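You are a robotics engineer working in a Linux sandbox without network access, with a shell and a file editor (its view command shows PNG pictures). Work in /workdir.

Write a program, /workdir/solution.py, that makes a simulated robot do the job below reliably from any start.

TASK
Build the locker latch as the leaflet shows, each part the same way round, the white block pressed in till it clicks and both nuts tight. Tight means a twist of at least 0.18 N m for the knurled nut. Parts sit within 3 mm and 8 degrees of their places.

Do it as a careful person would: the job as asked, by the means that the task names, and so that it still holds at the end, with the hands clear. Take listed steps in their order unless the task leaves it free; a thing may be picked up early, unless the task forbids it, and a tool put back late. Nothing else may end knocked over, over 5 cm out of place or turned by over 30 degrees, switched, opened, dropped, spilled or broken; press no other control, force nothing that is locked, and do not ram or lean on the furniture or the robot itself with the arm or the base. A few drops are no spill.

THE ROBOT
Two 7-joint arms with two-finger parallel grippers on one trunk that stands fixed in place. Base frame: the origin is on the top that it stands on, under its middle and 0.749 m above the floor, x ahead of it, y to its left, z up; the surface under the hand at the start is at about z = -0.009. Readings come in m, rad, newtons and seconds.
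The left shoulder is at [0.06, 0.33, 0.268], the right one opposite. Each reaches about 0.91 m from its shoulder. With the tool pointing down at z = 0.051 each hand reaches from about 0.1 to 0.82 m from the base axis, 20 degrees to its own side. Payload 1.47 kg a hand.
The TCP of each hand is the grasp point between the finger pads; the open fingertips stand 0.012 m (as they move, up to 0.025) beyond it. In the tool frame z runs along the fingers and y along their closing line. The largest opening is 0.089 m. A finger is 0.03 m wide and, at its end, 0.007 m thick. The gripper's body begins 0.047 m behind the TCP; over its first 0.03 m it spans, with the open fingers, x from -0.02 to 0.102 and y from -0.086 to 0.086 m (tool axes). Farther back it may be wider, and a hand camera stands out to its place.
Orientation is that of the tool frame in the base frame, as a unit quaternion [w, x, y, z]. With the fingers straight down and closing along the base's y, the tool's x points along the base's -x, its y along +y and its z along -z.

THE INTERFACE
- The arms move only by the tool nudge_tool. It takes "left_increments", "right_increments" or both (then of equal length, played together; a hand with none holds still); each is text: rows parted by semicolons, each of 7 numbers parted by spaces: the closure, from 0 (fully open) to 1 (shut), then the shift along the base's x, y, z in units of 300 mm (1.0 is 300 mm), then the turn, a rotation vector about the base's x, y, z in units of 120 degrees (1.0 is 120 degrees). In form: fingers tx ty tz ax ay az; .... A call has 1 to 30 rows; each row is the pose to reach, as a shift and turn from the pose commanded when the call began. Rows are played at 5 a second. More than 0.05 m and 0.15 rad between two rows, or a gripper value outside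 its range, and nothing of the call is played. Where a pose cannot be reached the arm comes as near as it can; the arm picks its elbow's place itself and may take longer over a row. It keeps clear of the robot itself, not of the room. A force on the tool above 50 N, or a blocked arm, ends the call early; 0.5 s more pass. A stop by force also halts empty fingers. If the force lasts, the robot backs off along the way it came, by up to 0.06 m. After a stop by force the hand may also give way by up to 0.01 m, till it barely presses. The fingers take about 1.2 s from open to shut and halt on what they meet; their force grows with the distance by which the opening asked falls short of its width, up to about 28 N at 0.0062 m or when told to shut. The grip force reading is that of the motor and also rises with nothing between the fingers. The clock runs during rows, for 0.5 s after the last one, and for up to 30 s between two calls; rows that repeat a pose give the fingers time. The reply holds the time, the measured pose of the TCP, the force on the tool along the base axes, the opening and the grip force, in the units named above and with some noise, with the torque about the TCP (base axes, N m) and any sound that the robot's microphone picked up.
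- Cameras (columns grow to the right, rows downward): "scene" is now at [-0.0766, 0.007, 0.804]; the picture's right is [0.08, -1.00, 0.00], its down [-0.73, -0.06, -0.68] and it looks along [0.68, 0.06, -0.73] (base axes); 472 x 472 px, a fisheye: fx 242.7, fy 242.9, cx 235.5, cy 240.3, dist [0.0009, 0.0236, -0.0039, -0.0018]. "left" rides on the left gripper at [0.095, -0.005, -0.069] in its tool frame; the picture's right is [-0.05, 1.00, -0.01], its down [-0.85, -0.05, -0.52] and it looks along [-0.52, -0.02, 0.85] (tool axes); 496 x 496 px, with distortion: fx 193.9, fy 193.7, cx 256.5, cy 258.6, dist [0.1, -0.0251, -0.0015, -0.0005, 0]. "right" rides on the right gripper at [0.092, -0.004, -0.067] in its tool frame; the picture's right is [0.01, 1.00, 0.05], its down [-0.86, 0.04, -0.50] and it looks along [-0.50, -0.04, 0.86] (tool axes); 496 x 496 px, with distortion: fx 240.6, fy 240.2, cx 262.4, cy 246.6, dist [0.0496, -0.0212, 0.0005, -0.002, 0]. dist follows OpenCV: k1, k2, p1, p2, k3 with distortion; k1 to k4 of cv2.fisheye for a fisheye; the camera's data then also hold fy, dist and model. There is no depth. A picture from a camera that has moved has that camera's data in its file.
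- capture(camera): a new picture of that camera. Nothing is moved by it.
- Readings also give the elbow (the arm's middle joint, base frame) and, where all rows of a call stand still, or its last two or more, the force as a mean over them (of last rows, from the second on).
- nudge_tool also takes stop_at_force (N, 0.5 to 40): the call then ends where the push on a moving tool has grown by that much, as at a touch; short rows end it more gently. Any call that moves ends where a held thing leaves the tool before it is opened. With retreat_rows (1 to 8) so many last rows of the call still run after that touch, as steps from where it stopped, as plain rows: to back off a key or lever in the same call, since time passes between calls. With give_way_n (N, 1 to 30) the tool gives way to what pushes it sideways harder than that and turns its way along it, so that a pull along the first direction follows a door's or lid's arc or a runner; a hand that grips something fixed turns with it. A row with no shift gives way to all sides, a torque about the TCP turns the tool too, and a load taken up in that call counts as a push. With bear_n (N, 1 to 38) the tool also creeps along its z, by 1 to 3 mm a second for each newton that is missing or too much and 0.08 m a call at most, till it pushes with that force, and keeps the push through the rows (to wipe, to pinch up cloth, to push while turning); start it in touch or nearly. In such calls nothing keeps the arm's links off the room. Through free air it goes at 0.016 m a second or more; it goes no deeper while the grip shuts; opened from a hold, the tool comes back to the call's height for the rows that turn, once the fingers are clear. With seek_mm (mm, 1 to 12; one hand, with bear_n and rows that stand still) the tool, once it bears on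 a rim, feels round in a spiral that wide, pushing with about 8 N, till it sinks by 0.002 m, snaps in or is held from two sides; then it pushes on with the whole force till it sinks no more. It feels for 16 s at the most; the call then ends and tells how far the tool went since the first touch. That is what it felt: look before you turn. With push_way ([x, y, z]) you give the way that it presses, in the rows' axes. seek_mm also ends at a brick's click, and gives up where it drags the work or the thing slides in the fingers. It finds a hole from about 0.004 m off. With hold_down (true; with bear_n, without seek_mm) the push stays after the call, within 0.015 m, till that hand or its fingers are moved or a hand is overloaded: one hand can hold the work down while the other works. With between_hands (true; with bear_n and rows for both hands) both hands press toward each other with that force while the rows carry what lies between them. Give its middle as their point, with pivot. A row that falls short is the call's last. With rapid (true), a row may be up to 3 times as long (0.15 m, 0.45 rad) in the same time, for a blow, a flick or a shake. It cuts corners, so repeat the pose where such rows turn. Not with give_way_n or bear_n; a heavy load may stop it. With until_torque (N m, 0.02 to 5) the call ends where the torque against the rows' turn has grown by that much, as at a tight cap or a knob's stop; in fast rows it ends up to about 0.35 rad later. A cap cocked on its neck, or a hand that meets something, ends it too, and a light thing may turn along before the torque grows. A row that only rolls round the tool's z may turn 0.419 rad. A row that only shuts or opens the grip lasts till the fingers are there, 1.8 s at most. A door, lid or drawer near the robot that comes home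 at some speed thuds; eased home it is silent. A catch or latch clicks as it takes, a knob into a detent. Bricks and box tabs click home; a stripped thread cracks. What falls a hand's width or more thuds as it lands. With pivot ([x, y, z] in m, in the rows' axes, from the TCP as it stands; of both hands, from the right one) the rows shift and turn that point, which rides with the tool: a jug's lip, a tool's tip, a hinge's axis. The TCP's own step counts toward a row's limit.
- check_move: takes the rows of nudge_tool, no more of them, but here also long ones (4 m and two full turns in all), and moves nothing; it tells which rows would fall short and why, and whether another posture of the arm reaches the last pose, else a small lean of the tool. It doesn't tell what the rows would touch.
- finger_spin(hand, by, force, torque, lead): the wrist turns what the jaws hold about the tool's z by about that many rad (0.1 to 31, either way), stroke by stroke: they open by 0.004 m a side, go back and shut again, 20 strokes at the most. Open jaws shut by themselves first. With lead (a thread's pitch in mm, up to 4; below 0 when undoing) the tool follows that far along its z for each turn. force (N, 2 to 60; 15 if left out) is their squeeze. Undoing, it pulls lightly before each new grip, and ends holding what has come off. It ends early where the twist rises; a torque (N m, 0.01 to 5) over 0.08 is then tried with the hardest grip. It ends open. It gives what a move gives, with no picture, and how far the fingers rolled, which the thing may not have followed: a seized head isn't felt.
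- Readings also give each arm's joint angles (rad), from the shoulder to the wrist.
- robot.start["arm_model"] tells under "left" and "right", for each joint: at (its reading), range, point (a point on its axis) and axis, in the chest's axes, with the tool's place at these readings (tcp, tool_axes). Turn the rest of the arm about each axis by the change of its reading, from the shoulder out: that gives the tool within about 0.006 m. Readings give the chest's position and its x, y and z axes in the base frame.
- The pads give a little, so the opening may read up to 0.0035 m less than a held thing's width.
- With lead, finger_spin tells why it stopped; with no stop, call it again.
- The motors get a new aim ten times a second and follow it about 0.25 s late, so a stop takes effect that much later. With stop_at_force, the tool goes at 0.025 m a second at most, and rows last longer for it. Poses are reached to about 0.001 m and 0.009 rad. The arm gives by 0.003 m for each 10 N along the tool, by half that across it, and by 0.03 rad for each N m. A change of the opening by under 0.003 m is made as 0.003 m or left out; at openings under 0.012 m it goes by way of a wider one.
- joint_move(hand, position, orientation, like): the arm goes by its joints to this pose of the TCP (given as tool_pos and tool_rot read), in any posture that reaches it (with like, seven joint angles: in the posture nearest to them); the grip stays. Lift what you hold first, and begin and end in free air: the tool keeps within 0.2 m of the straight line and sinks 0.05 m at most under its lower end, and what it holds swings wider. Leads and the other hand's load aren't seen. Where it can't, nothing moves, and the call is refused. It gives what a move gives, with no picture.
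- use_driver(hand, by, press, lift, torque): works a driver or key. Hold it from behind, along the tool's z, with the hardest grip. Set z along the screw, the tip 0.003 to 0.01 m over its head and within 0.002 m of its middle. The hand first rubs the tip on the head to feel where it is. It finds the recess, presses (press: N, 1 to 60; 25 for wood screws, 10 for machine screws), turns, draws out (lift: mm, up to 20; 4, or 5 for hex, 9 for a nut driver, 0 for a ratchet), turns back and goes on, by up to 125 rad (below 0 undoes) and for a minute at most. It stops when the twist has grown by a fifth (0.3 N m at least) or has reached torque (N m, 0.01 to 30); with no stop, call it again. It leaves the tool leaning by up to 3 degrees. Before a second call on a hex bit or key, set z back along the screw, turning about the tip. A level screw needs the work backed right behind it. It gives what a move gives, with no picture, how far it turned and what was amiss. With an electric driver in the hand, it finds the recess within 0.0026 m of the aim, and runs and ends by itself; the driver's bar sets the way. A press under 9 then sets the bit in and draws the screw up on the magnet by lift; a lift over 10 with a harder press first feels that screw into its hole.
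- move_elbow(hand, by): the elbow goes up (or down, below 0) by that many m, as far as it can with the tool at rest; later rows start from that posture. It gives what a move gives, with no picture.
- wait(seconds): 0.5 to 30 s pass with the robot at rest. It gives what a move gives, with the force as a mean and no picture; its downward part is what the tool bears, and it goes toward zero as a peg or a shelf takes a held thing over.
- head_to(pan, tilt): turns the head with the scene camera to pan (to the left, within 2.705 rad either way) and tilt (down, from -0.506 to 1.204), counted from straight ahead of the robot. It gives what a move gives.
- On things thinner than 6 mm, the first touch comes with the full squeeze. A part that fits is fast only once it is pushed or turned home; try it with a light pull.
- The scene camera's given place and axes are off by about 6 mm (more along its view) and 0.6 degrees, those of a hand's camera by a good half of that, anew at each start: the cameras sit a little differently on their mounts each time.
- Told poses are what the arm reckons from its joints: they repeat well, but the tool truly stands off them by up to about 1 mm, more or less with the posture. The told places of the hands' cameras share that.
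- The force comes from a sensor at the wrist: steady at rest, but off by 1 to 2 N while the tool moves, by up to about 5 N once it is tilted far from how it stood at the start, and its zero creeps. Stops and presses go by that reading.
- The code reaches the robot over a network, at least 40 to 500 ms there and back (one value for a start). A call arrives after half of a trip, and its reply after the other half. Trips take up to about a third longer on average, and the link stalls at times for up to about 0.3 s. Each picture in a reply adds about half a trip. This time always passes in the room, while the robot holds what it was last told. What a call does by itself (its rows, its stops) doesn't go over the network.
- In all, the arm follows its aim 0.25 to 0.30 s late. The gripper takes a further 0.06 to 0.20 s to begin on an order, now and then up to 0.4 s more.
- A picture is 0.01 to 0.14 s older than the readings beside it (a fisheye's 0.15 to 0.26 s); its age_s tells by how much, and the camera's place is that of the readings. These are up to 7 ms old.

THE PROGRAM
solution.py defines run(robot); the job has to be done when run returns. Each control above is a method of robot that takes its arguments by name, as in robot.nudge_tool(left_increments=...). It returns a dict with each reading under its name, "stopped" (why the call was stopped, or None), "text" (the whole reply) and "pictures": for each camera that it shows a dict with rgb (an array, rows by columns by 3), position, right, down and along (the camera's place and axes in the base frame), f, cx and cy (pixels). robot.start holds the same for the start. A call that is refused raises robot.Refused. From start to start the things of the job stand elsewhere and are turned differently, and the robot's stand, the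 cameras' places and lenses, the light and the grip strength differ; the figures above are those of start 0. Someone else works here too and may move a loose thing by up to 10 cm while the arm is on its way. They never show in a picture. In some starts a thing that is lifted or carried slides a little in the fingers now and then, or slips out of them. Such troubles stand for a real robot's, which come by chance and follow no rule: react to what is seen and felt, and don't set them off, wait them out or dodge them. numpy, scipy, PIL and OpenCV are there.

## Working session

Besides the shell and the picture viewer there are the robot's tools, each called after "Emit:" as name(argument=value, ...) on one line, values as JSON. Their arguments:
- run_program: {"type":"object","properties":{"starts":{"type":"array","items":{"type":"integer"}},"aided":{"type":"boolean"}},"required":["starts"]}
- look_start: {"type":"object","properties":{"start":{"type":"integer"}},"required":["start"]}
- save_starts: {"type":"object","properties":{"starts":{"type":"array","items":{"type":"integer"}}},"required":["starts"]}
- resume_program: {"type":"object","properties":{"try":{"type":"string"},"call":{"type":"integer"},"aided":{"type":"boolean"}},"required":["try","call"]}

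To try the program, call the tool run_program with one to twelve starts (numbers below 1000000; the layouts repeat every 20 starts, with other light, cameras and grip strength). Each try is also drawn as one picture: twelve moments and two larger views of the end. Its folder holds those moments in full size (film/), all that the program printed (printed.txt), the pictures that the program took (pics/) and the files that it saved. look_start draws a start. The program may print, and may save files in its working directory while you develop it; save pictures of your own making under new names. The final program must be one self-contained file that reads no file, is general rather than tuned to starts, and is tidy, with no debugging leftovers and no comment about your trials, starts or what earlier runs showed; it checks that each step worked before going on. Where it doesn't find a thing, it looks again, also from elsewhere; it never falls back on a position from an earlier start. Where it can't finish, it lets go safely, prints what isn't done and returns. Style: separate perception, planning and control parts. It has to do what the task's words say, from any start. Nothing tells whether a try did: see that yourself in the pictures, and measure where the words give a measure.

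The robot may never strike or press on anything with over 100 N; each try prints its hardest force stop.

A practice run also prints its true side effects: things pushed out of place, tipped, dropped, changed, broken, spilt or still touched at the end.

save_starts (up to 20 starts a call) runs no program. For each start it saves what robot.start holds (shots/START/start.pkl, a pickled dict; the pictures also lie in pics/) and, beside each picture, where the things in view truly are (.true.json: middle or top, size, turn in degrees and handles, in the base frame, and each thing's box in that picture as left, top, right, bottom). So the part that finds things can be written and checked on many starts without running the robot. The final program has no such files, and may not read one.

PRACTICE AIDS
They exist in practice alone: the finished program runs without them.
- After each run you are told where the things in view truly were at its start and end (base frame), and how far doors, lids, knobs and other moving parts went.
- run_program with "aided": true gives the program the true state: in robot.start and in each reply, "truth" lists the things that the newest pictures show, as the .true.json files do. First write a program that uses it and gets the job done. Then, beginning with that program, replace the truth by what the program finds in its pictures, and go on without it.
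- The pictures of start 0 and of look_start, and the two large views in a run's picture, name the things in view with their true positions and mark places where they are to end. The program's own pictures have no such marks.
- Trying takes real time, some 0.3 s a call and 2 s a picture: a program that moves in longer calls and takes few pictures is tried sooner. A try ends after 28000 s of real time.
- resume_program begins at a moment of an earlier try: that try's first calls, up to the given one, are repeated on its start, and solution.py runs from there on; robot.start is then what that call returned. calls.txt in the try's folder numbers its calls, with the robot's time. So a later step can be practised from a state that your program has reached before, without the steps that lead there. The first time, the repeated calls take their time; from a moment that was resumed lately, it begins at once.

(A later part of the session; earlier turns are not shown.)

View /workdir/v/m.png

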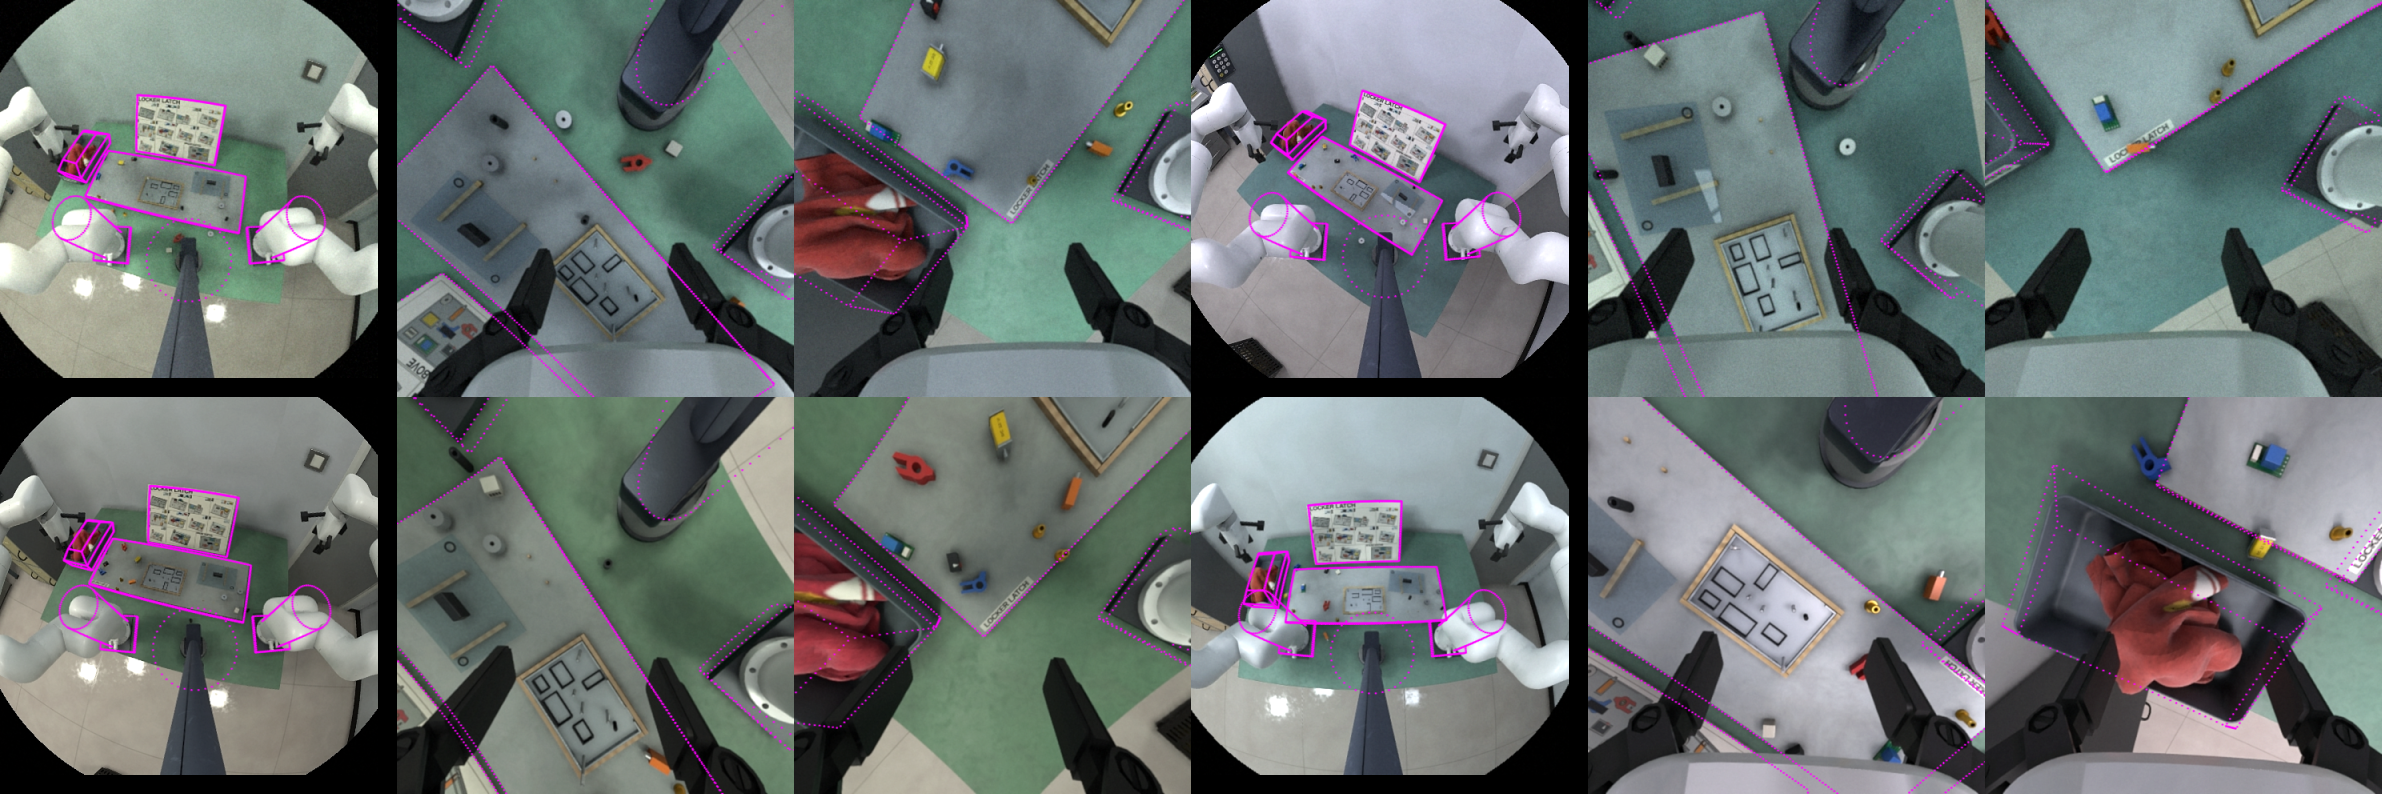

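```bash
cd /workdir && wc -l src/* dev/*.py && cat src/a_head.py src/b_solids.py
```

```text
  129 src/a_head.py
  175 src/b_solids.py
  221 src/c_kit.py
  226 src/d_camera.py
   90 src/e_search.py
  176 src/g_arm.py
  147 src/i_control.py
   41 dev/ba.py
   43 dev/base0.py
   37 dev/base1.py
    7 dev/build.py
   31 dev/collect.py
   17 dev/devhead.py
   72 dev/env.py
   23 dev/ex1.py
   56 dev/ex2.py
   41 dev/ex3.py
   19 dev/ex4.py
   61 dev/fitmodels.py
   25 dev/fitparts.py
   20 dev/kin0.py
   12 dev/mont.py
   13 dev/t_cal.py
   23 dev/viewtools.py
 1705 total
"""Builds the locker latch from its kit.

The file has four parts: the shapes of the kit, perception (cameras, fitting
shapes to pictures, finding things), planning (arm kinematics, free space,
grips) and control (arm moves, handling skills, the job itself).
"""
import itertools
from dataclasses import dataclass, field
from functools import cached_property, lru_cache

import cv2
import numpy as np
from scipy import ndimage
from scipy.spatial import ConvexHull
from scipy.spatial.distance import cdist
from scipy.spatial.transform import Rotation

MM = 0.001
DEG = np.pi / 180
UP = np.array([0.0, 0.0, 1.0])
HANDS = ("left", "right")


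# =============================================================================
# Geometry
# =============================================================================

def norm(v):
    return float(np.linalg.norm(v))


def unit(v):
    v = np.asarray(v, float)
    return v / np.maximum(np.linalg.norm(v, axis=-1, keepdims=True), 1e-12)


def wrap(angle):
    return (angle + np.pi) % (2 * np.pi) - np.pi


def turn(vector):
    """The rotation matrix of a rotation vector."""
    return cv2.Rodrigues(np.array(vector, float))[0]


def turn_z(angle):
    return turn([0, 0, angle])


def turn_vector(rot):
    return Rotation.from_matrix(rot).as_rotvec()


def turn_onto(a, b):
    """The least rotation that takes direction a to direction b."""
    axis, cos = np.cross(a, b), np.dot(a, b)
    if norm(axis) < 1e-9:
        side = unit(np.cross(a, np.eye(3)[np.argmin(np.abs(a))]))
        return np.eye(3) if cos > 0 else turn(side * np.pi)
    return turn(unit(axis) * np.arctan2(norm(axis), cos))


def angle_between(a, b):
    return float(np.arccos(np.clip(np.dot(unit(a), unit(b)), -1, 1)))


def flat(angle):
    """The level unit vector at this bearing."""
    return np.array([np.cos(angle), np.sin(angle), 0.0])


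def bearing(v):
    return float(np.arctan2(v[1], v[0]))


class Pose:
    """A rigid placement: pose(points) maps local points to the outer frame."""

    def __init__(self, rot=None, pos=None):
        self.rot = np.eye(3) if rot is None else np.array(rot, float)
        self.pos = np.zeros(3) if pos is None else np.array(pos, float)

    def __call__(self, points):
        return np.asarray(points, float) @ self.rot.T + self.pos

    def __matmul__(self, other):
        return Pose(self.rot @ other.rot, self(other.pos))

    def inv(self):
        return Pose(self.rot.T, -self.rot.T @ self.pos)

    def local(self, points):
        return (np.asarray(points, float) - self.pos) @ self.rot

    def shifted(self, by):
        return Pose(self.rot, self.pos + by)

    def raised(self, by):
        return self.shifted(UP * by)

    def stepped(self, step):
        """Shifted by step[:3] and turned about its own origin by step[3:6]."""
        return Pose(turn(step[3:6]) @ self.rot, self.pos + step[:3])

    def step_to(self, other):
        return np.r_[other.pos - self.pos, turn_vector(other.rot @ self.rot.T)]

    @property
    def yaw(self):
        return bearing(self.rot[:, 0])


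def level_pose(position, yaw):
    return Pose(turn_z(yaw), position)


def tool_axes(heading, tilt=0.0):
    """A tool pointing down with its camera toward `heading`; a tilt raises the camera."""
    return turn_z(heading) @ turn([0, -tilt, 0]) @ np.diag([1.0, -1.0, -1.0])


def heading_of(tool):
    return bearing(tool.rot[:, 1]) + np.pi / 2


def grid(half_x, half_y, step):
    """Level points round zero, as an array of rows (y) by columns (x)."""
    xs, ys = (np.arange(-round(h / step), round(h / step) + 1) * step for h in (half_x, half_y))
    return np.concatenate(np.meshgrid(xs, ys, [0.0]), axis=-1)


# =============================================================================
# Shapes
# =============================================================================

class Solid:
    """A convex piece of one material, given by its corners in millimetres."""

    def __init__(self, material, corners):
        self.material = material
        self.corners = np.array(corners, float) * MM
        self.hull = ConvexHull(self.corners)
        equations = self.hull.equations
        first = (equations[:, :3] @ equations[:, :3].T > 1 - 1e-9).argmax(axis=1)
        self.planes = equations[np.unique(first)]
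        self.face_of = first

    def edges(self):
        """Yields each edge as its two ends and the normals on its two sides."""
        hull = self.hull
        for i, neighbours in enumerate(hull.neighbors):
            for k, j in enumerate(neighbours):
                if j > i and self.face_of[i] != self.face_of[j]:
                    a, b = self.corners[np.delete(hull.simplices[i], k)]
                    yield a, b, hull.equations[i, :3], hull.equations[j, :3]

    def depth(self, points):
        """How far points lie inside; below zero outside."""
        return -(points @ self.planes[:, :3].T + self.planes[:, 3]).max(axis=1)


def spans(*ranges):
    """Ranges as pairs; a single number stands for plus and minus it."""
    return np.array([(-r, r) if np.isscalar(r) else r for r in ranges], float)


def box(material, x, y, z):
    return Solid(material, list(itertools.product(*spans(x, y, z))))


def tiers(material, *layers):
    """The hull of rectangles given as (x range, y range, z)."""
    return Solid(material, [(a, b, z) for x, y, z in layers
                            for a, b in itertools.product(*spans(x, y))])


def prism(material, outline, z):
    return Solid(material, [(x, y, h) for x, y in outline for h in z])


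def lathe(material, profile, at=(0, 0, 0), axis=2, sides=20):
    """A turned piece from (radius, place along the axis) pairs."""
    angles = np.arange(sides) * 2 * np.pi / sides
    swell = 3 / (1 + 2 * np.cos(np.pi / sides))
    corners = [(r * swell * np.cos(a), r * swell * np.sin(a), h)
               for r, h in profile for a in angles]
    return Solid(material, np.roll(corners, axis - 2, axis=1) + at)


def rod(material, radius, span, at=(0, 0, 0), axis=2):
    return lathe(material, [(radius, h) for h in span], at, axis)


class Shape:
    """A union of solids, with sample points along its edges."""

    def __init__(self, solids, spacing=1.2 * MM):
        self.solids, self.spacing = solids, spacing
        self.materials = np.array([s.material for s in solids])
        self.corners = np.vstack([s.corners for s in solids])
        self.planes = np.vstack([s.planes for s in solids]).astype(np.float32)
        self.first_plane = np.cumsum([0] + [len(s.planes) for s in solids[:-1]])
        low, high = self.corners.min(axis=0), self.corners.max(axis=0)
        self.middle, self.size = (low + high) / 2, high - low
        self.radius = np.linalg.norm(self.corners - self.middle, axis=1).max()
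        samples = np.vstack([self._edge_samples(i) for i in range(len(solids))])
        self.points, self.tangents, self.side_a, self.side_b = np.split(samples[:, :12], 4, axis=1)
        self.lengths, self.owner = samples[:, 12], samples[:, 13].astype(int)
        self.sharp = (self.side_a * self.side_b).sum(axis=1) < np.cos(25 * DEG)
        touching = np.array([s.depth(self.points) > -0.15 * MM for s in solids])
        unlike = self.materials[:, None] != self.materials[self.owner]
        self.border = (touching & unlike).any(axis=0)

    def _edge_samples(self, index):
        solid, rows = self.solids[index], []
        for a, b, side_a, side_b in solid.edges():
            count = max(1, round(norm(b - a) / self.spacing))
            shared = np.r_[unit(b - a), side_a, side_b, norm(b - a) / count, index]
            places = a + np.outer((np.arange(count) + 0.5) / count, b - a)
            rows.append(np.c_[places, np.tile(shared, (count, 1))])
        rows = np.vstack(rows)
        for other in self.solids:
            if other is not solid:
                slack = -0.01 * MM if other.material == solid.material else 0.01 * MM
                rows = rows[other.depth(rows[:, :3]) < slack]
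        return rows

    def scaled(self, scale):
        return Shape([Solid(s.material, s.corners * scale / MM) for s in self.solids], self.spacing)

    def cast(self, origins, rays, shrink=0.0):
        """For each ray, how far along it the shape begins (or inf) and with which solid."""
        normals = self.planes[:, :3].T
        rate = rays.astype(np.float32) @ normals
        rate[rate == 0] = 1e-12
        reach = -(origins @ normals + self.planes[:, 3] + shrink).astype(np.float32) / rate
        entering = rate < 0
        enter = np.maximum.reduceat(np.where(entering, reach, -np.inf), self.first_plane, axis=1)
        leave = np.minimum.reduceat(np.where(entering, np.inf, reach), self.first_plane, axis=1)
        enter[(enter > leave) | (leave < 0)] = np.inf
        return enter.min(axis=1), enter.argmin(axis=1)

    def visible_edges(self, eye):
        """The edge samples that show from this point, and which of them are mere creases."""
        rays = self.points - eye
        front_a = (rays * self.side_a).sum(axis=1) < 0
        front_b = (rays * self.side_b).sum(axis=1) < 0
        shown = np.flatnonzero((front_a != front_b) | (front_a & self.sharp))
        shown = shown[self.cast(eye, rays[shown], 0.02 * MM)[0] > 1]
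        return shown, (front_a & front_b & ~self.border)[shown]

    def distances(self, points, limit):
        """How far points lie outside, at least; no more than the limit."""
        result = np.full(len(points), float(limit))
        near = (np.abs(points - self.middle) < self.size / 2 + limit).all(axis=1)
        if near.any():
            beyond = self.planes[:, :3] @ points[near].T.astype(np.float32) + self.planes[:, 3:]
            nearest = np.maximum.reduceat(beyond, self.first_plane).min(axis=0)
            result[near] = np.minimum(nearest, limit)
        return result


@dataclass(eq=False)
class Body:
    """A shape at a place. The hands keep the margin away from it."""
    shape: Shape
    pose: Pose
    margin: float = 0.0

    @property
    def middle(self):
        return self.pose(self.shape.middle)

    @property
    def corners(self):
        return self.pose(self.shape.corners)

    def hulls(self):
        """For each solid, points that span it."""
        return [self.pose(np.vstack([solid.corners, self.shape.points[self.shape.owner == i]]))
                for i, solid in enumerate(self.shape.solids)]

    def distances(self, points, limit):
        return self.shape.distances(self.pose.local(points), limit + self.margin) - self.margin

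    def gap(self, other, limit):
        """The room between two bodies beyond their margins; no more than the limit."""
        reach = limit + self.margin + other.margin
        for a, b in ((self, other), (other, self)):
            outside = np.abs(a.pose.local(b.middle) - a.shape.middle) - a.shape.size / 2
            if norm(np.maximum(outside, 0)) > b.shape.radius + reach:
                return limit
        return min(a.shape.distances((a.pose.inv() @ b.pose)(b.shape.points), reach).min()
                   for a, b in ((self, other), (other, self))) - reach + limit

    def hides(self, eye, points):
        """Which points it covers when seen from the eye."""
        start = self.pose.local(eye)
        rays = self.pose.local(points) - start
        aside = np.linalg.norm(np.cross(unit(rays), self.shape.middle - start), axis=1)
        hidden = aside < self.shape.radius + MM
        if hidden.any():
            hidden[hidden] = self.shape.cast(start, rays[hidden], -0.7 * MM)[0] < 1
        return hidden
```

```bash
cd /workdir && cat src/c_kit.py
```

```text
# =============================================================================
# The kit, in millimetres at its nominal size; its true size is measured later
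# =============================================================================

USUAL_SCALE = 0.96
FLOOR = 3.4
SKIN = 0.05
ROUND = 24
PIVOTS = ((-2, 0), (-36, -28))
STUDS = ((-76, 46), (76, -46))


def frame(material, x, y, half_x, half_y, wall, z):
    """Four walls round a rectangle."""
    wide, deep = half_x + wall, half_y + wall
    return [solid for s in (1, -1) for solid in (
        box(material, (x - wide, x + wide), (y + s * half_y, y + s * deep), z),
        box(material, (x + s * half_x, x + s * wide), (y - deep, y + deep), z))]


def pin(material, place, radius, top):
    return lathe(material, [(radius, FLOOR), (radius, top - 1.5), (radius - 0.9, top)], (*place, 0))


def block(material, half_x, half_y, top):
    """A box with a lead-in round its foot."""
    return tiers(material, (half_x - 1.2, half_y - 1.2, 0), (half_x, half_y, 2), (half_x, half_y, top))


def bore(material, radius, top):
    return rod(material, radius, (-SKIN, top + SKIN))


CASE = Shape([
    *frame("black", -40, 24, 14.65, 8.65, 2.4, (FLOOR, 8.3)),
    *frame("black", 16, 40, 23.65, 12.65, 2.4, (FLOOR, 7.0)),
    *frame("black", 66, 40, 11.65, 7.15, 2.4, (FLOOR, 8.3)),
    *frame("black", 60, 2, 18.65, 10.65, 2.4, (FLOOR, 8.2)),
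    *frame("black", 22, -38, 6.65, 16.65, 2.4, (FLOOR, 8.2)),
    *frame("steel", 0, 0, 87.3, 57.3, 2.6, (FLOOR, 9.4)),
    *frame("wood", 0, 0, 91.2, 61.2, 7.4, (0, 7.8)),
    *[pin("steel", place, 2.95, 26) for place in PIVOTS],
    *[pin("steel", place, 2.8, 41) for place in STUDS],
    pin("steel", (24, 0), 2.75, 17), pin("black", (-59, -28), 3.5, 17)], 2 * MM)
USUAL_CASE = CASE.scaled(USUAL_SCALE)
BOARD = Shape([box("plain", 390, (-115, 185), (-12, 0))], 6 * MM)
SHEET = Shape([tiers("plain", (210, (0, 3), 3), (210, (149, 152), 261))], 6 * MM)
EASEL = Shape([tiers("plain", (210, (-3, 193), 0), (210, (149, 160), 266))], 6 * MM)
BASKET = Shape([tiers("plain", (77, 136, 0), (88, 147, 64))], 6 * MM)
FULL_BASKET = Shape([tiers("plain", (77, 136, 0), (88, 147, 66), (50, 100, 115))], 6 * MM)
TABLE = Shape([box("plain", 1500, 1500, (-50, 0))], 1.0)
WALL = Shape([box("plain", 1500, (190, 900), (0, 1500))], 1.0)


@dataclass(eq=False)
class Pinch:
    """Two opposite faces that the pads may close on.

    In its frame they lie at plus and minus half the width along y, and `half`
    gives their extent along x and z.
    """
    frame: Pose
    width: float
    half: np.ndarray
    cost: float = 0.0

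    def scaled(self, scale):
        frame = Pose(self.frame.rot, self.frame.pos * scale)
        return Pinch(frame, self.width * scale, self.half * scale, self.cost)


def pinch(axis, x, y, z, cost=0.0, yaw=0.0):
    """A pinch on the two faces of a box that lie across this axis."""
    ranges = spans(x, y, z) * MM
    order = np.roll([0, 1, 2], 1 - "xyz".index(axis))
    half = np.ptp(ranges, axis=1)[order] / 2
    frame = Pose(turn_z(yaw * DEG)) @ Pose(np.eye(3)[:, order], ranges.mean(axis=1))
    return Pinch(frame, 2 * half[1], half[::2], cost)


@dataclass(eq=False)
class Kind:
    """A kind of part. When it is built in, its axes are those of the case.

    seats: where its origin goes, in the case's frame.
    entry: how far above its seat it first meets its pocket or pin.
    turns: how many turns about z leave it the same.
    rests: which of its directions may point up when it lies loose.
    """
    name: str
    shape: Shape
    seats: np.ndarray
    entry: float
    turns: int
    rests: np.ndarray
    pinches: list

    def scaled(self, scale):
        return Kind(self.name, self.shape.scaled(scale), self.seats * scale, self.entry * scale,
                    self.turns, self.rests, [p.scaled(scale) for p in self.pinches])

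    def twins(self, pose):
        """The poses that look the same as this one."""
        return [pose @ Pose(turn_z(2 * np.pi * k / self.turns)) for k in range(self.turns)]

    def resting(self, up, yaw, place):
        """Its pose with this direction up, its middle over the place and its foot on it."""
        rot = turn_z(yaw) @ turn_onto(up, UP)
        offset = rot @ self.shape.middle
        offset[2] = (self.shape.corners @ rot[2]).min()
        return Pose(rot, place - offset)


def kind(name, solids, seats, entry, turns, rests, pinches):
    return Kind(name, Shape(solids), np.array(seats) * MM, entry * MM, turns,
                unit([UP, *rests]), pinches)


X, Y, Z = np.eye(3)
KIT = [
    kind("door sensor",
         [block("black", 14, 8, 16), box("red", (-8.8, -2.1), (-10.9, -7), (8.3, 13.5)),
          prism("white", [(-8.1, 1), (-2.8, 1), (-5.4, -7.7)], (10, 16 + SKIN))],
         [(-40, 24, FLOOR)], 5, 1, [-Z, -Y, X, -X, (0, 1, 0.3)],
         [pinch("x", 14, 8, (2, 16)), pinch("z", 13, 7, (0, 16)),
          pinch("y", (0, 14), 8, (2, 16), 1.0)]),
    kind("relay circuit",
         [box("green", 23, 12, (0, 2.7)), box("blue", (-11.9, 8), 7.9, (2.7, 18.8)),
          box("white", (14, 21), 7, (2.7, 9.3))],
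         [(16, 40, FLOOR)], 4, 1, [-Z, (0, 1, -0.25), (0, -1, -0.25)],
         [pinch("y", (-11, 7), 7.9, (4, 18.5)), pinch("x", (-11.9, 8), 7, (4, 18.5), 0.2),
          pinch("x", 23, 12, (0, 2.7), 1.5)]),
    kind("terminal block",
         [block("white", 11, 6.5, 19),
          *[box("black", (x - 1.64, x + 1.64), 2.6, (15, 19 + SKIN)) for x in (-6.9, -2.3, 2.3, 6.9)]],
         [(66, 40, FLOOR)], 5, 2, [Y, X, -Z],
         [pinch("y", 11, 6.5, (2, 19)), pinch("x", 11, 6.5, (2, 19), 0.2)]),
    kind("door ejector",
         [block("orange", 6, 16, 15.9),
          lathe("steel", [(3.4, -16), (3.4, -24.1), (1.8, -26.1)], (0, 0, 10.4), 1)],
         [(22, -38, FLOOR)], 5, 1, [X, -X, -Z, -Y],
         [pinch("x", 6, 16, (2, 15.9)), pinch("z", 5, 15, (0, 15.9))]),
    kind("solenoid",
         [block("steel", 18, 9.9, 7.3), box("steel", (15.1, 18), 9.9, (2, 20)),
          box("steel", (-18, -15.1), 9.9, (2, 20)),
          tiers("yellow", (15, 9.6, 7.3), (15, 9.6, 18.2), (13.5, 8.1, 19.7)),
          rod("steel", 3.15, (-27, -18), (0, 0, 11.1), 0)],
         [(60, 2, FLOOR)], 5, 1, [Y, -Y, -Z, -X],
         [pinch("y", 18, 9.9, (2, 19)), pinch("z", 18, 9, (0, 20))]),
    kind("brass bush",
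         [rod("brass", 9, (0, 3)), lathe("brass", [(6, 3), (6, 17.4), (5, 19)]), bore("hole", 3.26, 19)],
         [(*place, FLOOR) for place in PIVOTS], 22.6, ROUND, [(1, 0, -0.21), -Z],
         [pinch("y", 1, 6, (4, 17.4)), pinch("y", 1, 9, (0, 3), 2.0)]),
    kind("latch pawl",
         [rod("blue", 11.5, (0, 12)), bore("plain", 6.36, 12),
          box("blue", (6, 31.9), (4.1, 8.9), (0, 12)), box("blue", (6, 31.9), (-8.9, -4.1), (0, 12)),
          prism("blue", [(-9.3, -5), (-13.8, -20.3), (-7, -21.2), (-1.8, -10)], (0, 12))],
         [(*PIVOTS[0], FLOOR + 3)], 16, 1, [-Z, (-0.08, -1, 0)],
         [pinch("y", (9, 31.9), 8.9, (0, 12)), pinch("z", (-11, 25), 8.9, (0, 12)),
          pinch("x", (-11.5, 32.7), (-8, -3), (0, 12), 2.0, yaw=-6.2)]),
    kind("latch claw",
         [rod("red", 13.5, (0, 12)), bore("plain", 6.36, 12),
          prism("red", [(-32.7, 5.05), (-27.9, 11.9), (-3, 11.9), (-9, 5.05)], (0, 12)),
          prism("red", [(-28.75, -5.05), (-23.9, -11.9), (-3, -11.9), (-9, -5.05)], (0, 12)),
          prism("red", [(10, 7.75), (21.9, 2.9), (21.9, -2.9), (10, -7.75)], (0, 12))],
         [(*PIVOTS[1], FLOOR + 3)], 16, 1, [-Z, (0.06, -1, 0), (0.07, 1, 0)],
         [pinch("y", (-23.9, -8), 11.9, (0, 12)), pinch("y", 1, 13.5, (0, 12), 1.5),
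          pinch("z", (-24, 13), 11.9, (0, 12)), pinch("x", (-32.7, 21.9), (0, 5), (0, 12), 2.0)]),
    kind("spacer",
         [rod("black", 7, (0, 23)), bore("hole", 4.2, 23)],
         [(*place, FLOOR) for place in STUDS], 37.6, ROUND, [X],
         [pinch("y", 1, 7, (0, 23))]),
    kind("latch cover",
         [box("glass", 90, 60, (0, 4.2)), box("black", 22, 7, (4.2, 22)),
          *[rod(material, radius, (3, 4.2 + k * SKIN), (*place, 0)) for place in STUDS
            for material, radius, k in (("hole", 8, 1), ("plain", 4.9, 2))]],
         [(0, 0, FLOOR + 23)], 14.6, 2, [],
         [pinch("y", 22, 7, (5, 22)), pinch("x", 22, 7, (5, 22), 1.0)]),
    kind("knurled nut",
         [rod("steel", 12.9, (0, 15)), bore("hole", 3.2, 15)],
         [(*place, FLOOR + 27.2) for place in STUDS], 10.4, ROUND, [X],
         [pinch("y", 1, 12.9, (0, 15))]),
]


def finger_reach(opening):
    """How far the fingertips stand beyond the TCP; the fingers swing on links."""
    return -0.0303 + np.sqrt(0.055 ** 2 - (opening / 2 - 0.0092) ** 2)


@lru_cache(maxsize=None)
def gripper_shape(opening_mm):
    half, tip = opening_mm / 2, finger_reach(opening_mm * MM) / MM
    knuckle = 64 + 0.27 * opening_mm
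    camera = tiers("plain", ((84, 110), 20, -62), ((50, 116), 22, -95), ((30, 70), 22, -150))
    wrist = box("plain", 48, 48, (-320, -175))
    solids = [camera, wrist, box("plain", (-55, -20), 22, (-125, -77)),
              tiers("plain", (21, 46, -46), (27, 54, -60), (38, 54, -110), (40, 45, -175))]
    for s in (1, -1):
        thin, thick = (s * half, s * (half + 7)), (s * half, s * (half + 13))
        solids += [
            tiers("plain", (13.3, thin, tip), (15, thin, tip - 1.7), (15, thin, tip - 14)),
            box("plain", 15, thick, (tip - 48, tip - 14)),
            tiers("plain", (17, (s * half, s * (half + 17)), tip - 38),
                  (17, (s * half * 0.6, s * (half + 34)), tip - 52),
                  (17, (s * 12, s * knuckle), -62), (12, (s * 12, s * knuckle), -85))]
    return Shape(solids, 2.5 * MM)


def gripper(tool, opening):
    return Body(gripper_shape(int(np.ceil(min(opening, 0.089) / MM))), tool)


BALL = unit([corner for corner in itertools.product((-1, 0, 1), repeat=3) if any(corner)])
ROBOT_STAND = [
    Body(Shape([rod("plain", 55, (-15, 170), (-50, 0, 0)), rod("plain", 40, (170, 600), (-70, 0, 0))],
               8 * MM), Pose(), 8 * MM),
    *[Body(Shape([box("plain", 78, 78, (-15, 2)), rod("plain", 66, (0, 330))], 8 * MM),
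           Pose(pos=(0.06, side * 0.33, 0)), 4 * MM) for side in (1, -1)]]
```

```bash
cd /workdir && cat src/d_camera.py src/e_search.py
```

```text
# =============================================================================
# Perception: cameras
# =============================================================================

def sample(image, pixels):
    """Bilinear samples of an image at an array of (column, row) places."""
    places = np.asarray(pixels, np.float32).reshape(-1, 2)
    count, width = len(places), 1024
    padded = np.zeros((count // width + 1, width, 2), np.float32)
    padded.reshape(-1, 2)[:count] = places
    values = cv2.remap(image, padded, None, cv2.INTER_LINEAR, borderMode=cv2.BORDER_REPLICATE)
    values = values.reshape((-1,) + image.shape[2:])[:count]
    return values.reshape(np.shape(pixels)[:-1] + image.shape[2:])


def log_colours(rgb):
    """Log brightness, red against green and yellow against blue.

    A shadow moves only the first; a colour cast adds a constant to each.
    """
    mix = np.array([[1 / 3, 1, 0.5], [1 / 3, -1, 0.5], [1 / 3, 0, -1]], np.float32)
    return np.log(np.asarray(rgb, np.float32) + 12) @ mix


class View:
    """One picture with its camera.

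    `mount` is the camera's true place in the frame of its told one. All views
    of a camera share it, so a better calibration reaches older pictures too.
    """

    def __init__(self, picture, mount, robot_hulls=()):
        self.rgb = np.asarray(picture["rgb"], np.float32)
        self.focal = np.array([picture["f"], picture.get("fy", picture["f"])], float)
        self.centre = np.array([picture["cx"], picture["cy"]], float)
        self.fisheye = picture.get("model") == "fisheye"
        self.dist = np.array(picture.get("dist", np.zeros(5)), float)
        u, _, vt = np.linalg.svd(np.array([picture[k] for k in ("right", "down", "along")]).T)
        self.told = Pose(u @ vt, picture["position"])
        self.mount = mount
        self.robot_hulls, self.grains = robot_hulls, {}

    @property
    def pose(self):
        return self.told @ Pose().stepped(self.mount)

    @cached_property
    def colours(self):
        return log_colours(cv2.GaussianBlur(self.rgb, (0, 0), 0.7))

    def grain(self, blur):
        """The edges at this blur as double-angle vectors, each as long as the edge is sure."""
        if blur not in self.grains:
            colours = log_colours(cv2.GaussianBlur(self.rgb, (0, 0), blur) + 12) * np.float32([1, 0.7, 0.8])
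            gx, gy = (cv2.Sobel(colours, -1, *order, scale=blur / 8) for order in ((1, 0), (0, 1)))
            double = np.dstack([(gx * gx - gy * gy).sum(axis=2), (2 * gx * gy).sum(axis=2)])
            power = np.linalg.norm(double, axis=2)
            noise = 12 * np.median(power[self.clear > 0]) + 0.012 ** 2
            self.grains[blur] = double * (self.clear / (power + noise))[..., None]
        return self.grains[blur]

    def project(self, points):
        local = self.pose.local(points)
        if self.fisheye:
            radius = np.hypot(local[..., 0], local[..., 1]) + 1e-12
            angle = np.arctan2(radius, local[..., 2])
            bent = angle * np.polyval(np.r_[self.dist[3::-1], 1], np.minimum(angle, 1.4) ** 2)
            return local[..., :2] * (bent / radius)[..., None] * self.focal + self.centre
        k1, k2, p1, p2, k3 = self.dist
        ahead = np.maximum(local[..., 2], 1e-3)
        x, y = local[..., 0] / ahead, local[..., 1] / ahead
        r2 = x * x + y * y
        inside = r2 < 3.5
        r2 = np.minimum(r2, 3.5)
        gain = 1 + r2 * (k1 + r2 * (k2 + r2 * k3))
        bent = np.stack([x * gain + inside * (2 * p1 * x * y + p2 * (r2 + 2 * x * x)),
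                         y * gain + inside * (2 * p2 * x * y + p1 * (r2 + 2 * y * y))], axis=-1)
        return bent * self.focal + self.centre

    def rays(self, pixels):
        """Unit directions in the base frame through these pixels."""
        bent = ((np.asarray(pixels, float) - self.centre) / self.focal).reshape(-1, 1, 2)
        if self.fisheye:
            straight = cv2.fisheye.undistortPoints(bent, np.eye(3), self.dist[:4])
        else:
            straight = cv2.undistortPointsIter(bent, np.eye(3), self.dist, None, None,
                                               (cv2.TERM_CRITERIA_COUNT, 15, 0))
        local = np.c_[straight.reshape(-1, 2), np.ones(len(bent))]
        return unit(local @ self.pose.rot.T).reshape(np.shape(pixels)[:-1] + (3,))

    def on_level(self, pixels, height):
        """Where the rays through these pixels meet a level plane."""
        rays, eye = self.rays(pixels), self.pose.pos
        return eye + rays * (height - eye[2]) / np.minimum(rays[..., 2:], -1e-3)

    def sees(self, pixels):
        """Which pixels lie in the picture and aren't hidden by the robot."""
        top = np.array(self.clear.shape[::-1]) - 1
        index = np.clip(np.rint(pixels), 0, top).astype(int)
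        return self.clear[index[..., 1], index[..., 0]] > 0

    def outside(self, hulls):
        """A mask of the pixels that none of these convex hulls covers."""
        mask = np.ones(self.rgb.shape[:2], np.uint8)
        for points in hulls:
            points = points[self.pose.local(points)[:, 2] > 5 * MM]
            if len(points) > 2:
                pixels = np.clip(self.project(points), -3000, 3000)
                cv2.fillConvexPoly(mask, cv2.convexHull(np.rint(pixels).astype(np.int32)), 0)
        return cv2.erode(mask, np.ones((3, 3), np.uint8))

    @cached_property
    def clear(self):
        return np.pad(self.outside(self.robot_hulls)[3:-3, 3:-3], 3)

    def recalibrated(self):
        """Drops what was worked out with an earlier mount."""
        self.__dict__.pop("clear", None)
        self.grains.clear()

    def pixel_size(self, point):
        """The width that one pixel covers at this point."""
        ray = point - self.pose.pos
        side = unit(np.cross(ray, self.pose.rot[:, 1])) * MM
        return MM / max(norm(self.project(point + side) - self.project(point)), 1e-6)


# =============================================================================
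# Perception: fitting shapes to the edges in pictures
# =============================================================================

class EdgeMatch:
    """The visible edge samples of a placed shape, paired with edges in one view."""

    def __init__(self, view, shape, pose, reach, screens=()):
        eye = view.pose.pos
        index, crease = shape.visible_edges(pose.local(eye))
        world = pose(shape.points[index])
        pixels = view.project(world)
        along = view.project(world + shape.tangents[index] @ pose.rot.T * 0.1 * MM) - pixels
        normals = unit(along)[:, ::-1] * [1, -1]
        shown = view.sees(pixels + normals) & view.sees(pixels - normals)
        beside = cdist(pixels[crease], pixels[~crease]) < reach + 3
        beside &= np.abs(normals[crease] @ normals[~crease].T) > 0.85
        shown[crease] &= ~beside.any(axis=1)
        for screen in screens:
            shown &= ~screen.hides(eye, world)
        self.view, self.index = view, index[shown]
        self.points, self.normals = shape.points[self.index], normals[shown]
        self.lengths = (shape.lengths[index] * np.linalg.norm(along, axis=1) / (0.1 * MM))[shown]
        self.offsets, self.strength = self._search(pixels[shown], unit(along[shown]), reach)
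        self.targets = pixels[shown] + self.normals * self.offsets[:, None]
        self.weights = self.strength * np.minimum(self.lengths, 3) / 3

    def _search(self, pixels, along, reach):
        """The best edge across each sample: its offset and a strength from 0 to 1."""
        steps = np.arange(-np.ceil(reach) - 1.5, np.ceil(reach) + 1.6, 0.5)
        lines = pixels[:, None] + steps[:, None] * self.normals[:, None]
        rgb = sum(sample(self.view.rgb, lines + along[:, None] * k) for k in (-1.3, 0, 1.3)) / 3
        change = rgb[:, 3:-1] + rgb[:, 4:] - rgb[:, 1:-3] - rgb[:, :-4]
        mean = rgb.mean(axis=1, keepdims=True) + 25
        shade = (change * unit(mean)).sum(axis=2) ** 2
        slope = np.sqrt(shade + 3 * np.maximum((change ** 2).sum(axis=2) - shade, 0))
        slope /= np.linalg.norm(mean, axis=2)
        left, middle, right, steps = slope[:, :-2], slope[:, 1:-1], slope[:, 2:], steps[3:-3]
        peaks = middle * (middle >= left) * (middle > right)
        best = (peaks * np.exp(-0.5 * (steps / (0.7 * reach)) ** 2)).argmax(axis=1)
        pick = np.arange(len(best)), best
        bend = np.minimum(left[pick] + right[pick] - 2 * middle[pick], -1e-6)
        fine = np.clip(0.25 * (left[pick] - right[pick]) / bend, -0.3, 0.3)
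        contrast = np.maximum(peaks[pick] - 0.04, 0) ** 2
        return steps[best] + fine, contrast / (contrast + 0.06 ** 2)

    def misses(self, pose, scale=1.0):
        """How many pixels each sample lies off its edge with the shape at this pose."""
        pixels = self.view.project(pose(self.points * scale))
        return ((pixels - self.targets) * self.normals).sum(axis=1)

    def agreement(self):
        """For each sample, from 0 to 1, how surely an edge lies on it."""
        return self.strength * np.exp(-0.5 * (self.offsets / 0.8) ** 2)


def edge_support(matches):
    """The share of the visible edges' length that lies on edges in the pictures."""
    total = sum(m.lengths.sum() for m in matches)
    return float(sum(m.lengths @ m.agreement() for m in matches) / max(total, 1e-6))


def robust_solve(misses, weights, start, spread, tolerance):
    """Gauss-Newton on weighted misses with outliers, each unknown held near zero by its spread."""
    free = np.flatnonzero(spread > 0)
    base = misses(start)
    probes = 1e-5 * np.eye(len(start))[free]
    slopes = np.stack([misses(start + p) - base for p in probes], axis=1) / 1e-5 * spread[free]
    step = np.zeros(len(free))
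    for _ in range(5):
        trust = weights / (1 + ((base + slopes @ step) / tolerance) ** 2) ** 2
        system = slopes.T @ (slopes * trust[:, None]) + np.eye(len(free))
        step = -np.linalg.solve(system, slopes.T @ (trust * base) + start[free] / spread[free])
    result = start.copy()
    result[free] += step * spread[free]
    return result


def fit_pose(views, shape, pose, spread, reaches=(4, 2.5, 1.5), screens=(), axes=None):
    """Moves a shape onto its edges in the views; gives its pose and the edge support.

    `spread` says how far it may shift along and turn about the `axes`.
    """
    axes = np.eye(3) if axes is None else axes
    pivot = Pose(axes, pose(shape.middle))
    rest = pivot.inv() @ pose
    step, spread = np.zeros(6), np.asarray(spread, float)

    def placed(step):
        return pivot @ Pose().stepped(step) @ rest

    for reach in reaches:
        matches = [EdgeMatch(v, shape, placed(step), reach, screens) for v in views]
        step = robust_solve(lambda s: np.concatenate([m.misses(placed(s)) for m in matches]),
                            np.concatenate([m.weights for m in matches]), step, spread, 0.6 * reach)
    pose = placed(step)
    return pose, edge_support([EdgeMatch(v, shape, pose, 1.5, screens) for v in views])


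# =============================================================================
# Perception: searching pictures for things
# =============================================================================

def spot_case(view):
    """The rough pose of the case in an overview: dark pockets inside a wooden frame."""
    step = 2.5 * MM
    cells = grid(0.35, 0.5, step) + [0.38, 0, 0.01]
    pixels = view.project(cells)
    colours = sample(view.colours, pixels)
    detail = np.clip(colours - cv2.GaussianBlur(colours, (0, 0), 4), -0.15, 0.15)
    detail *= view.sees(pixels)[..., None]
    plan = grid(0.125, 0.125, step) / USUAL_SCALE
    distance, solid = CASE.cast(plan.reshape(-1, 3) + UP, -UP[None])
    seen = np.where(np.isfinite(distance), CASE.materials[solid], "").reshape(plan.shape[:2])
    best = -np.inf, None
    for yaw in range(0, 360, 3):
        score = sum(cv2.filter2D(channel, -1, ndimage.rotate(np.float32(seen == material), -yaw,
                                                             reshape=False, order=1))
                    for material, channel in (("wood", detail[..., 2]), ("black", -detail[..., 0])))
        if score.max() > best[0]:
            best = score.max(), level_pose(cells.reshape(-1, 3)[score.argmax()] - 6 * MM * UP, yaw * DEG)
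    return best[1]


def sweep_edges(view, shape, pose, shifts, step):
    """For each shift of a shape, how well its edges lie along the view's, from -1 to 1."""
    index, crease = shape.visible_edges(pose.local(view.pose.pos))
    index = index[~crease]
    index = index[::len(index) // 150 + 1]
    world = pose(shape.points[index])
    along = unit(view.project(world + shape.tangents[index] @ pose.rot.T * MM) - view.project(world))
    double = np.c_[along[:, 1] ** 2 - along[:, 0] ** 2, -2 * along[:, 0] * along[:, 1]]
    blur = 1 if step < 2.5 * view.pixel_size(pose(shape.middle)) else 2
    grain = sample(view.grain(blur), view.project(world + shifts[:, None]))
    return np.average((grain * double).sum(axis=2), axis=1, weights=shape.lengths[index])


def search_edges(views, shape, pose, half, yaws, step):
    """The level shift and turn of a pose that puts a shape best on the edges in the views."""
    shifts = grid(*half, step).reshape(-1, 3) @ turn_z(pose.yaw).T
    best = -np.inf, pose
    for yaw in yaws:
        turned = Pose(turn_z(yaw) @ pose.rot, pose.pos)
        scores = sum(sweep_edges(view, shape, turned, shifts, step) for view in views)
        if scores.max() > best[0]:
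            best = scores.max(), turned.shifted(shifts[scores.argmax()])
    return best[1]


def case_in_view(view, rough):
    """The case's pose as one view alone tells it, or None."""
    pose = search_edges([view], USUAL_CASE, rough, (0.03, 0.03), np.arange(-4, 5, 2) * DEG, 2.5 * MM)
    pose, support = fit_pose([view], USUAL_CASE, pose, [0.01] * 3 + [0.01, 0.01, 0.04], (8, 6, 4, 3, 2, 1.5))
    note("   case in view", pose.pos * 1000, pose.yaw / DEG, support)  # DEV
    return pose if support > 0.35 else None


def calibrate(sightings):
    """Finds the kit's scale and the case's pose, and sets the mounts of the cameras.

    Each sighting is a view with the case's pose in it. A view may stand a
    little off its told place, as the arms do.
    """
    views, poses = zip(*sightings)
    mounts = list({id(view.mount): view.mount for view in views}.values())
    middle = level_pose(np.median([pose.pos for pose in poses], axis=0), poses[0].yaw)
    spread = np.r_[0.05, [0.02] * 3, 0, 0, 0.05, ([0.005] * 3 + [0.008] * 3) * len(mounts),
                   [0.12 * MM] * 3 * len(views)]

    def apply(unknowns):
        for mount, values in zip(mounts, unknowns[7:7 + 6 * len(mounts)].reshape(-1, 6)):
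            mount[:] = values
        case = middle.stepped(unknowns[1:7])
        return [case.shifted(by) for by in unknowns[7 + 6 * len(mounts):].reshape(-1, 3)]

    unknowns, shape = np.zeros(len(spread)), USUAL_CASE
    for tolerances in ((30, 5, 1.5), (1.2,), (0.9,)):
        matches = [EdgeMatch(view, shape, pose, 2) for view, pose in zip(views, poses)]
        size = USUAL_SCALE + unknowns[0]
        for tolerance in tolerances:
            unknowns = robust_solve(
                lambda u: np.concatenate([match.misses(pose, (USUAL_SCALE + u[0]) / size)
                                          for match, pose in zip(matches, apply(u))]),
                np.concatenate([match.weights for match in matches]), unknowns, spread, tolerance)
        poses, shape = apply(unknowns), CASE.scaled(USUAL_SCALE + unknowns[0])
    note("calibrated", USUAL_SCALE + unknowns[0], np.ravel(mounts) * 1000, "jitter", unknowns[7 + 6 * len(mounts):].reshape(-1, 3).std(0) * 1000)  # DEV
    return USUAL_SCALE + unknowns[0], middle.stepped(unknowns[1:7])
```

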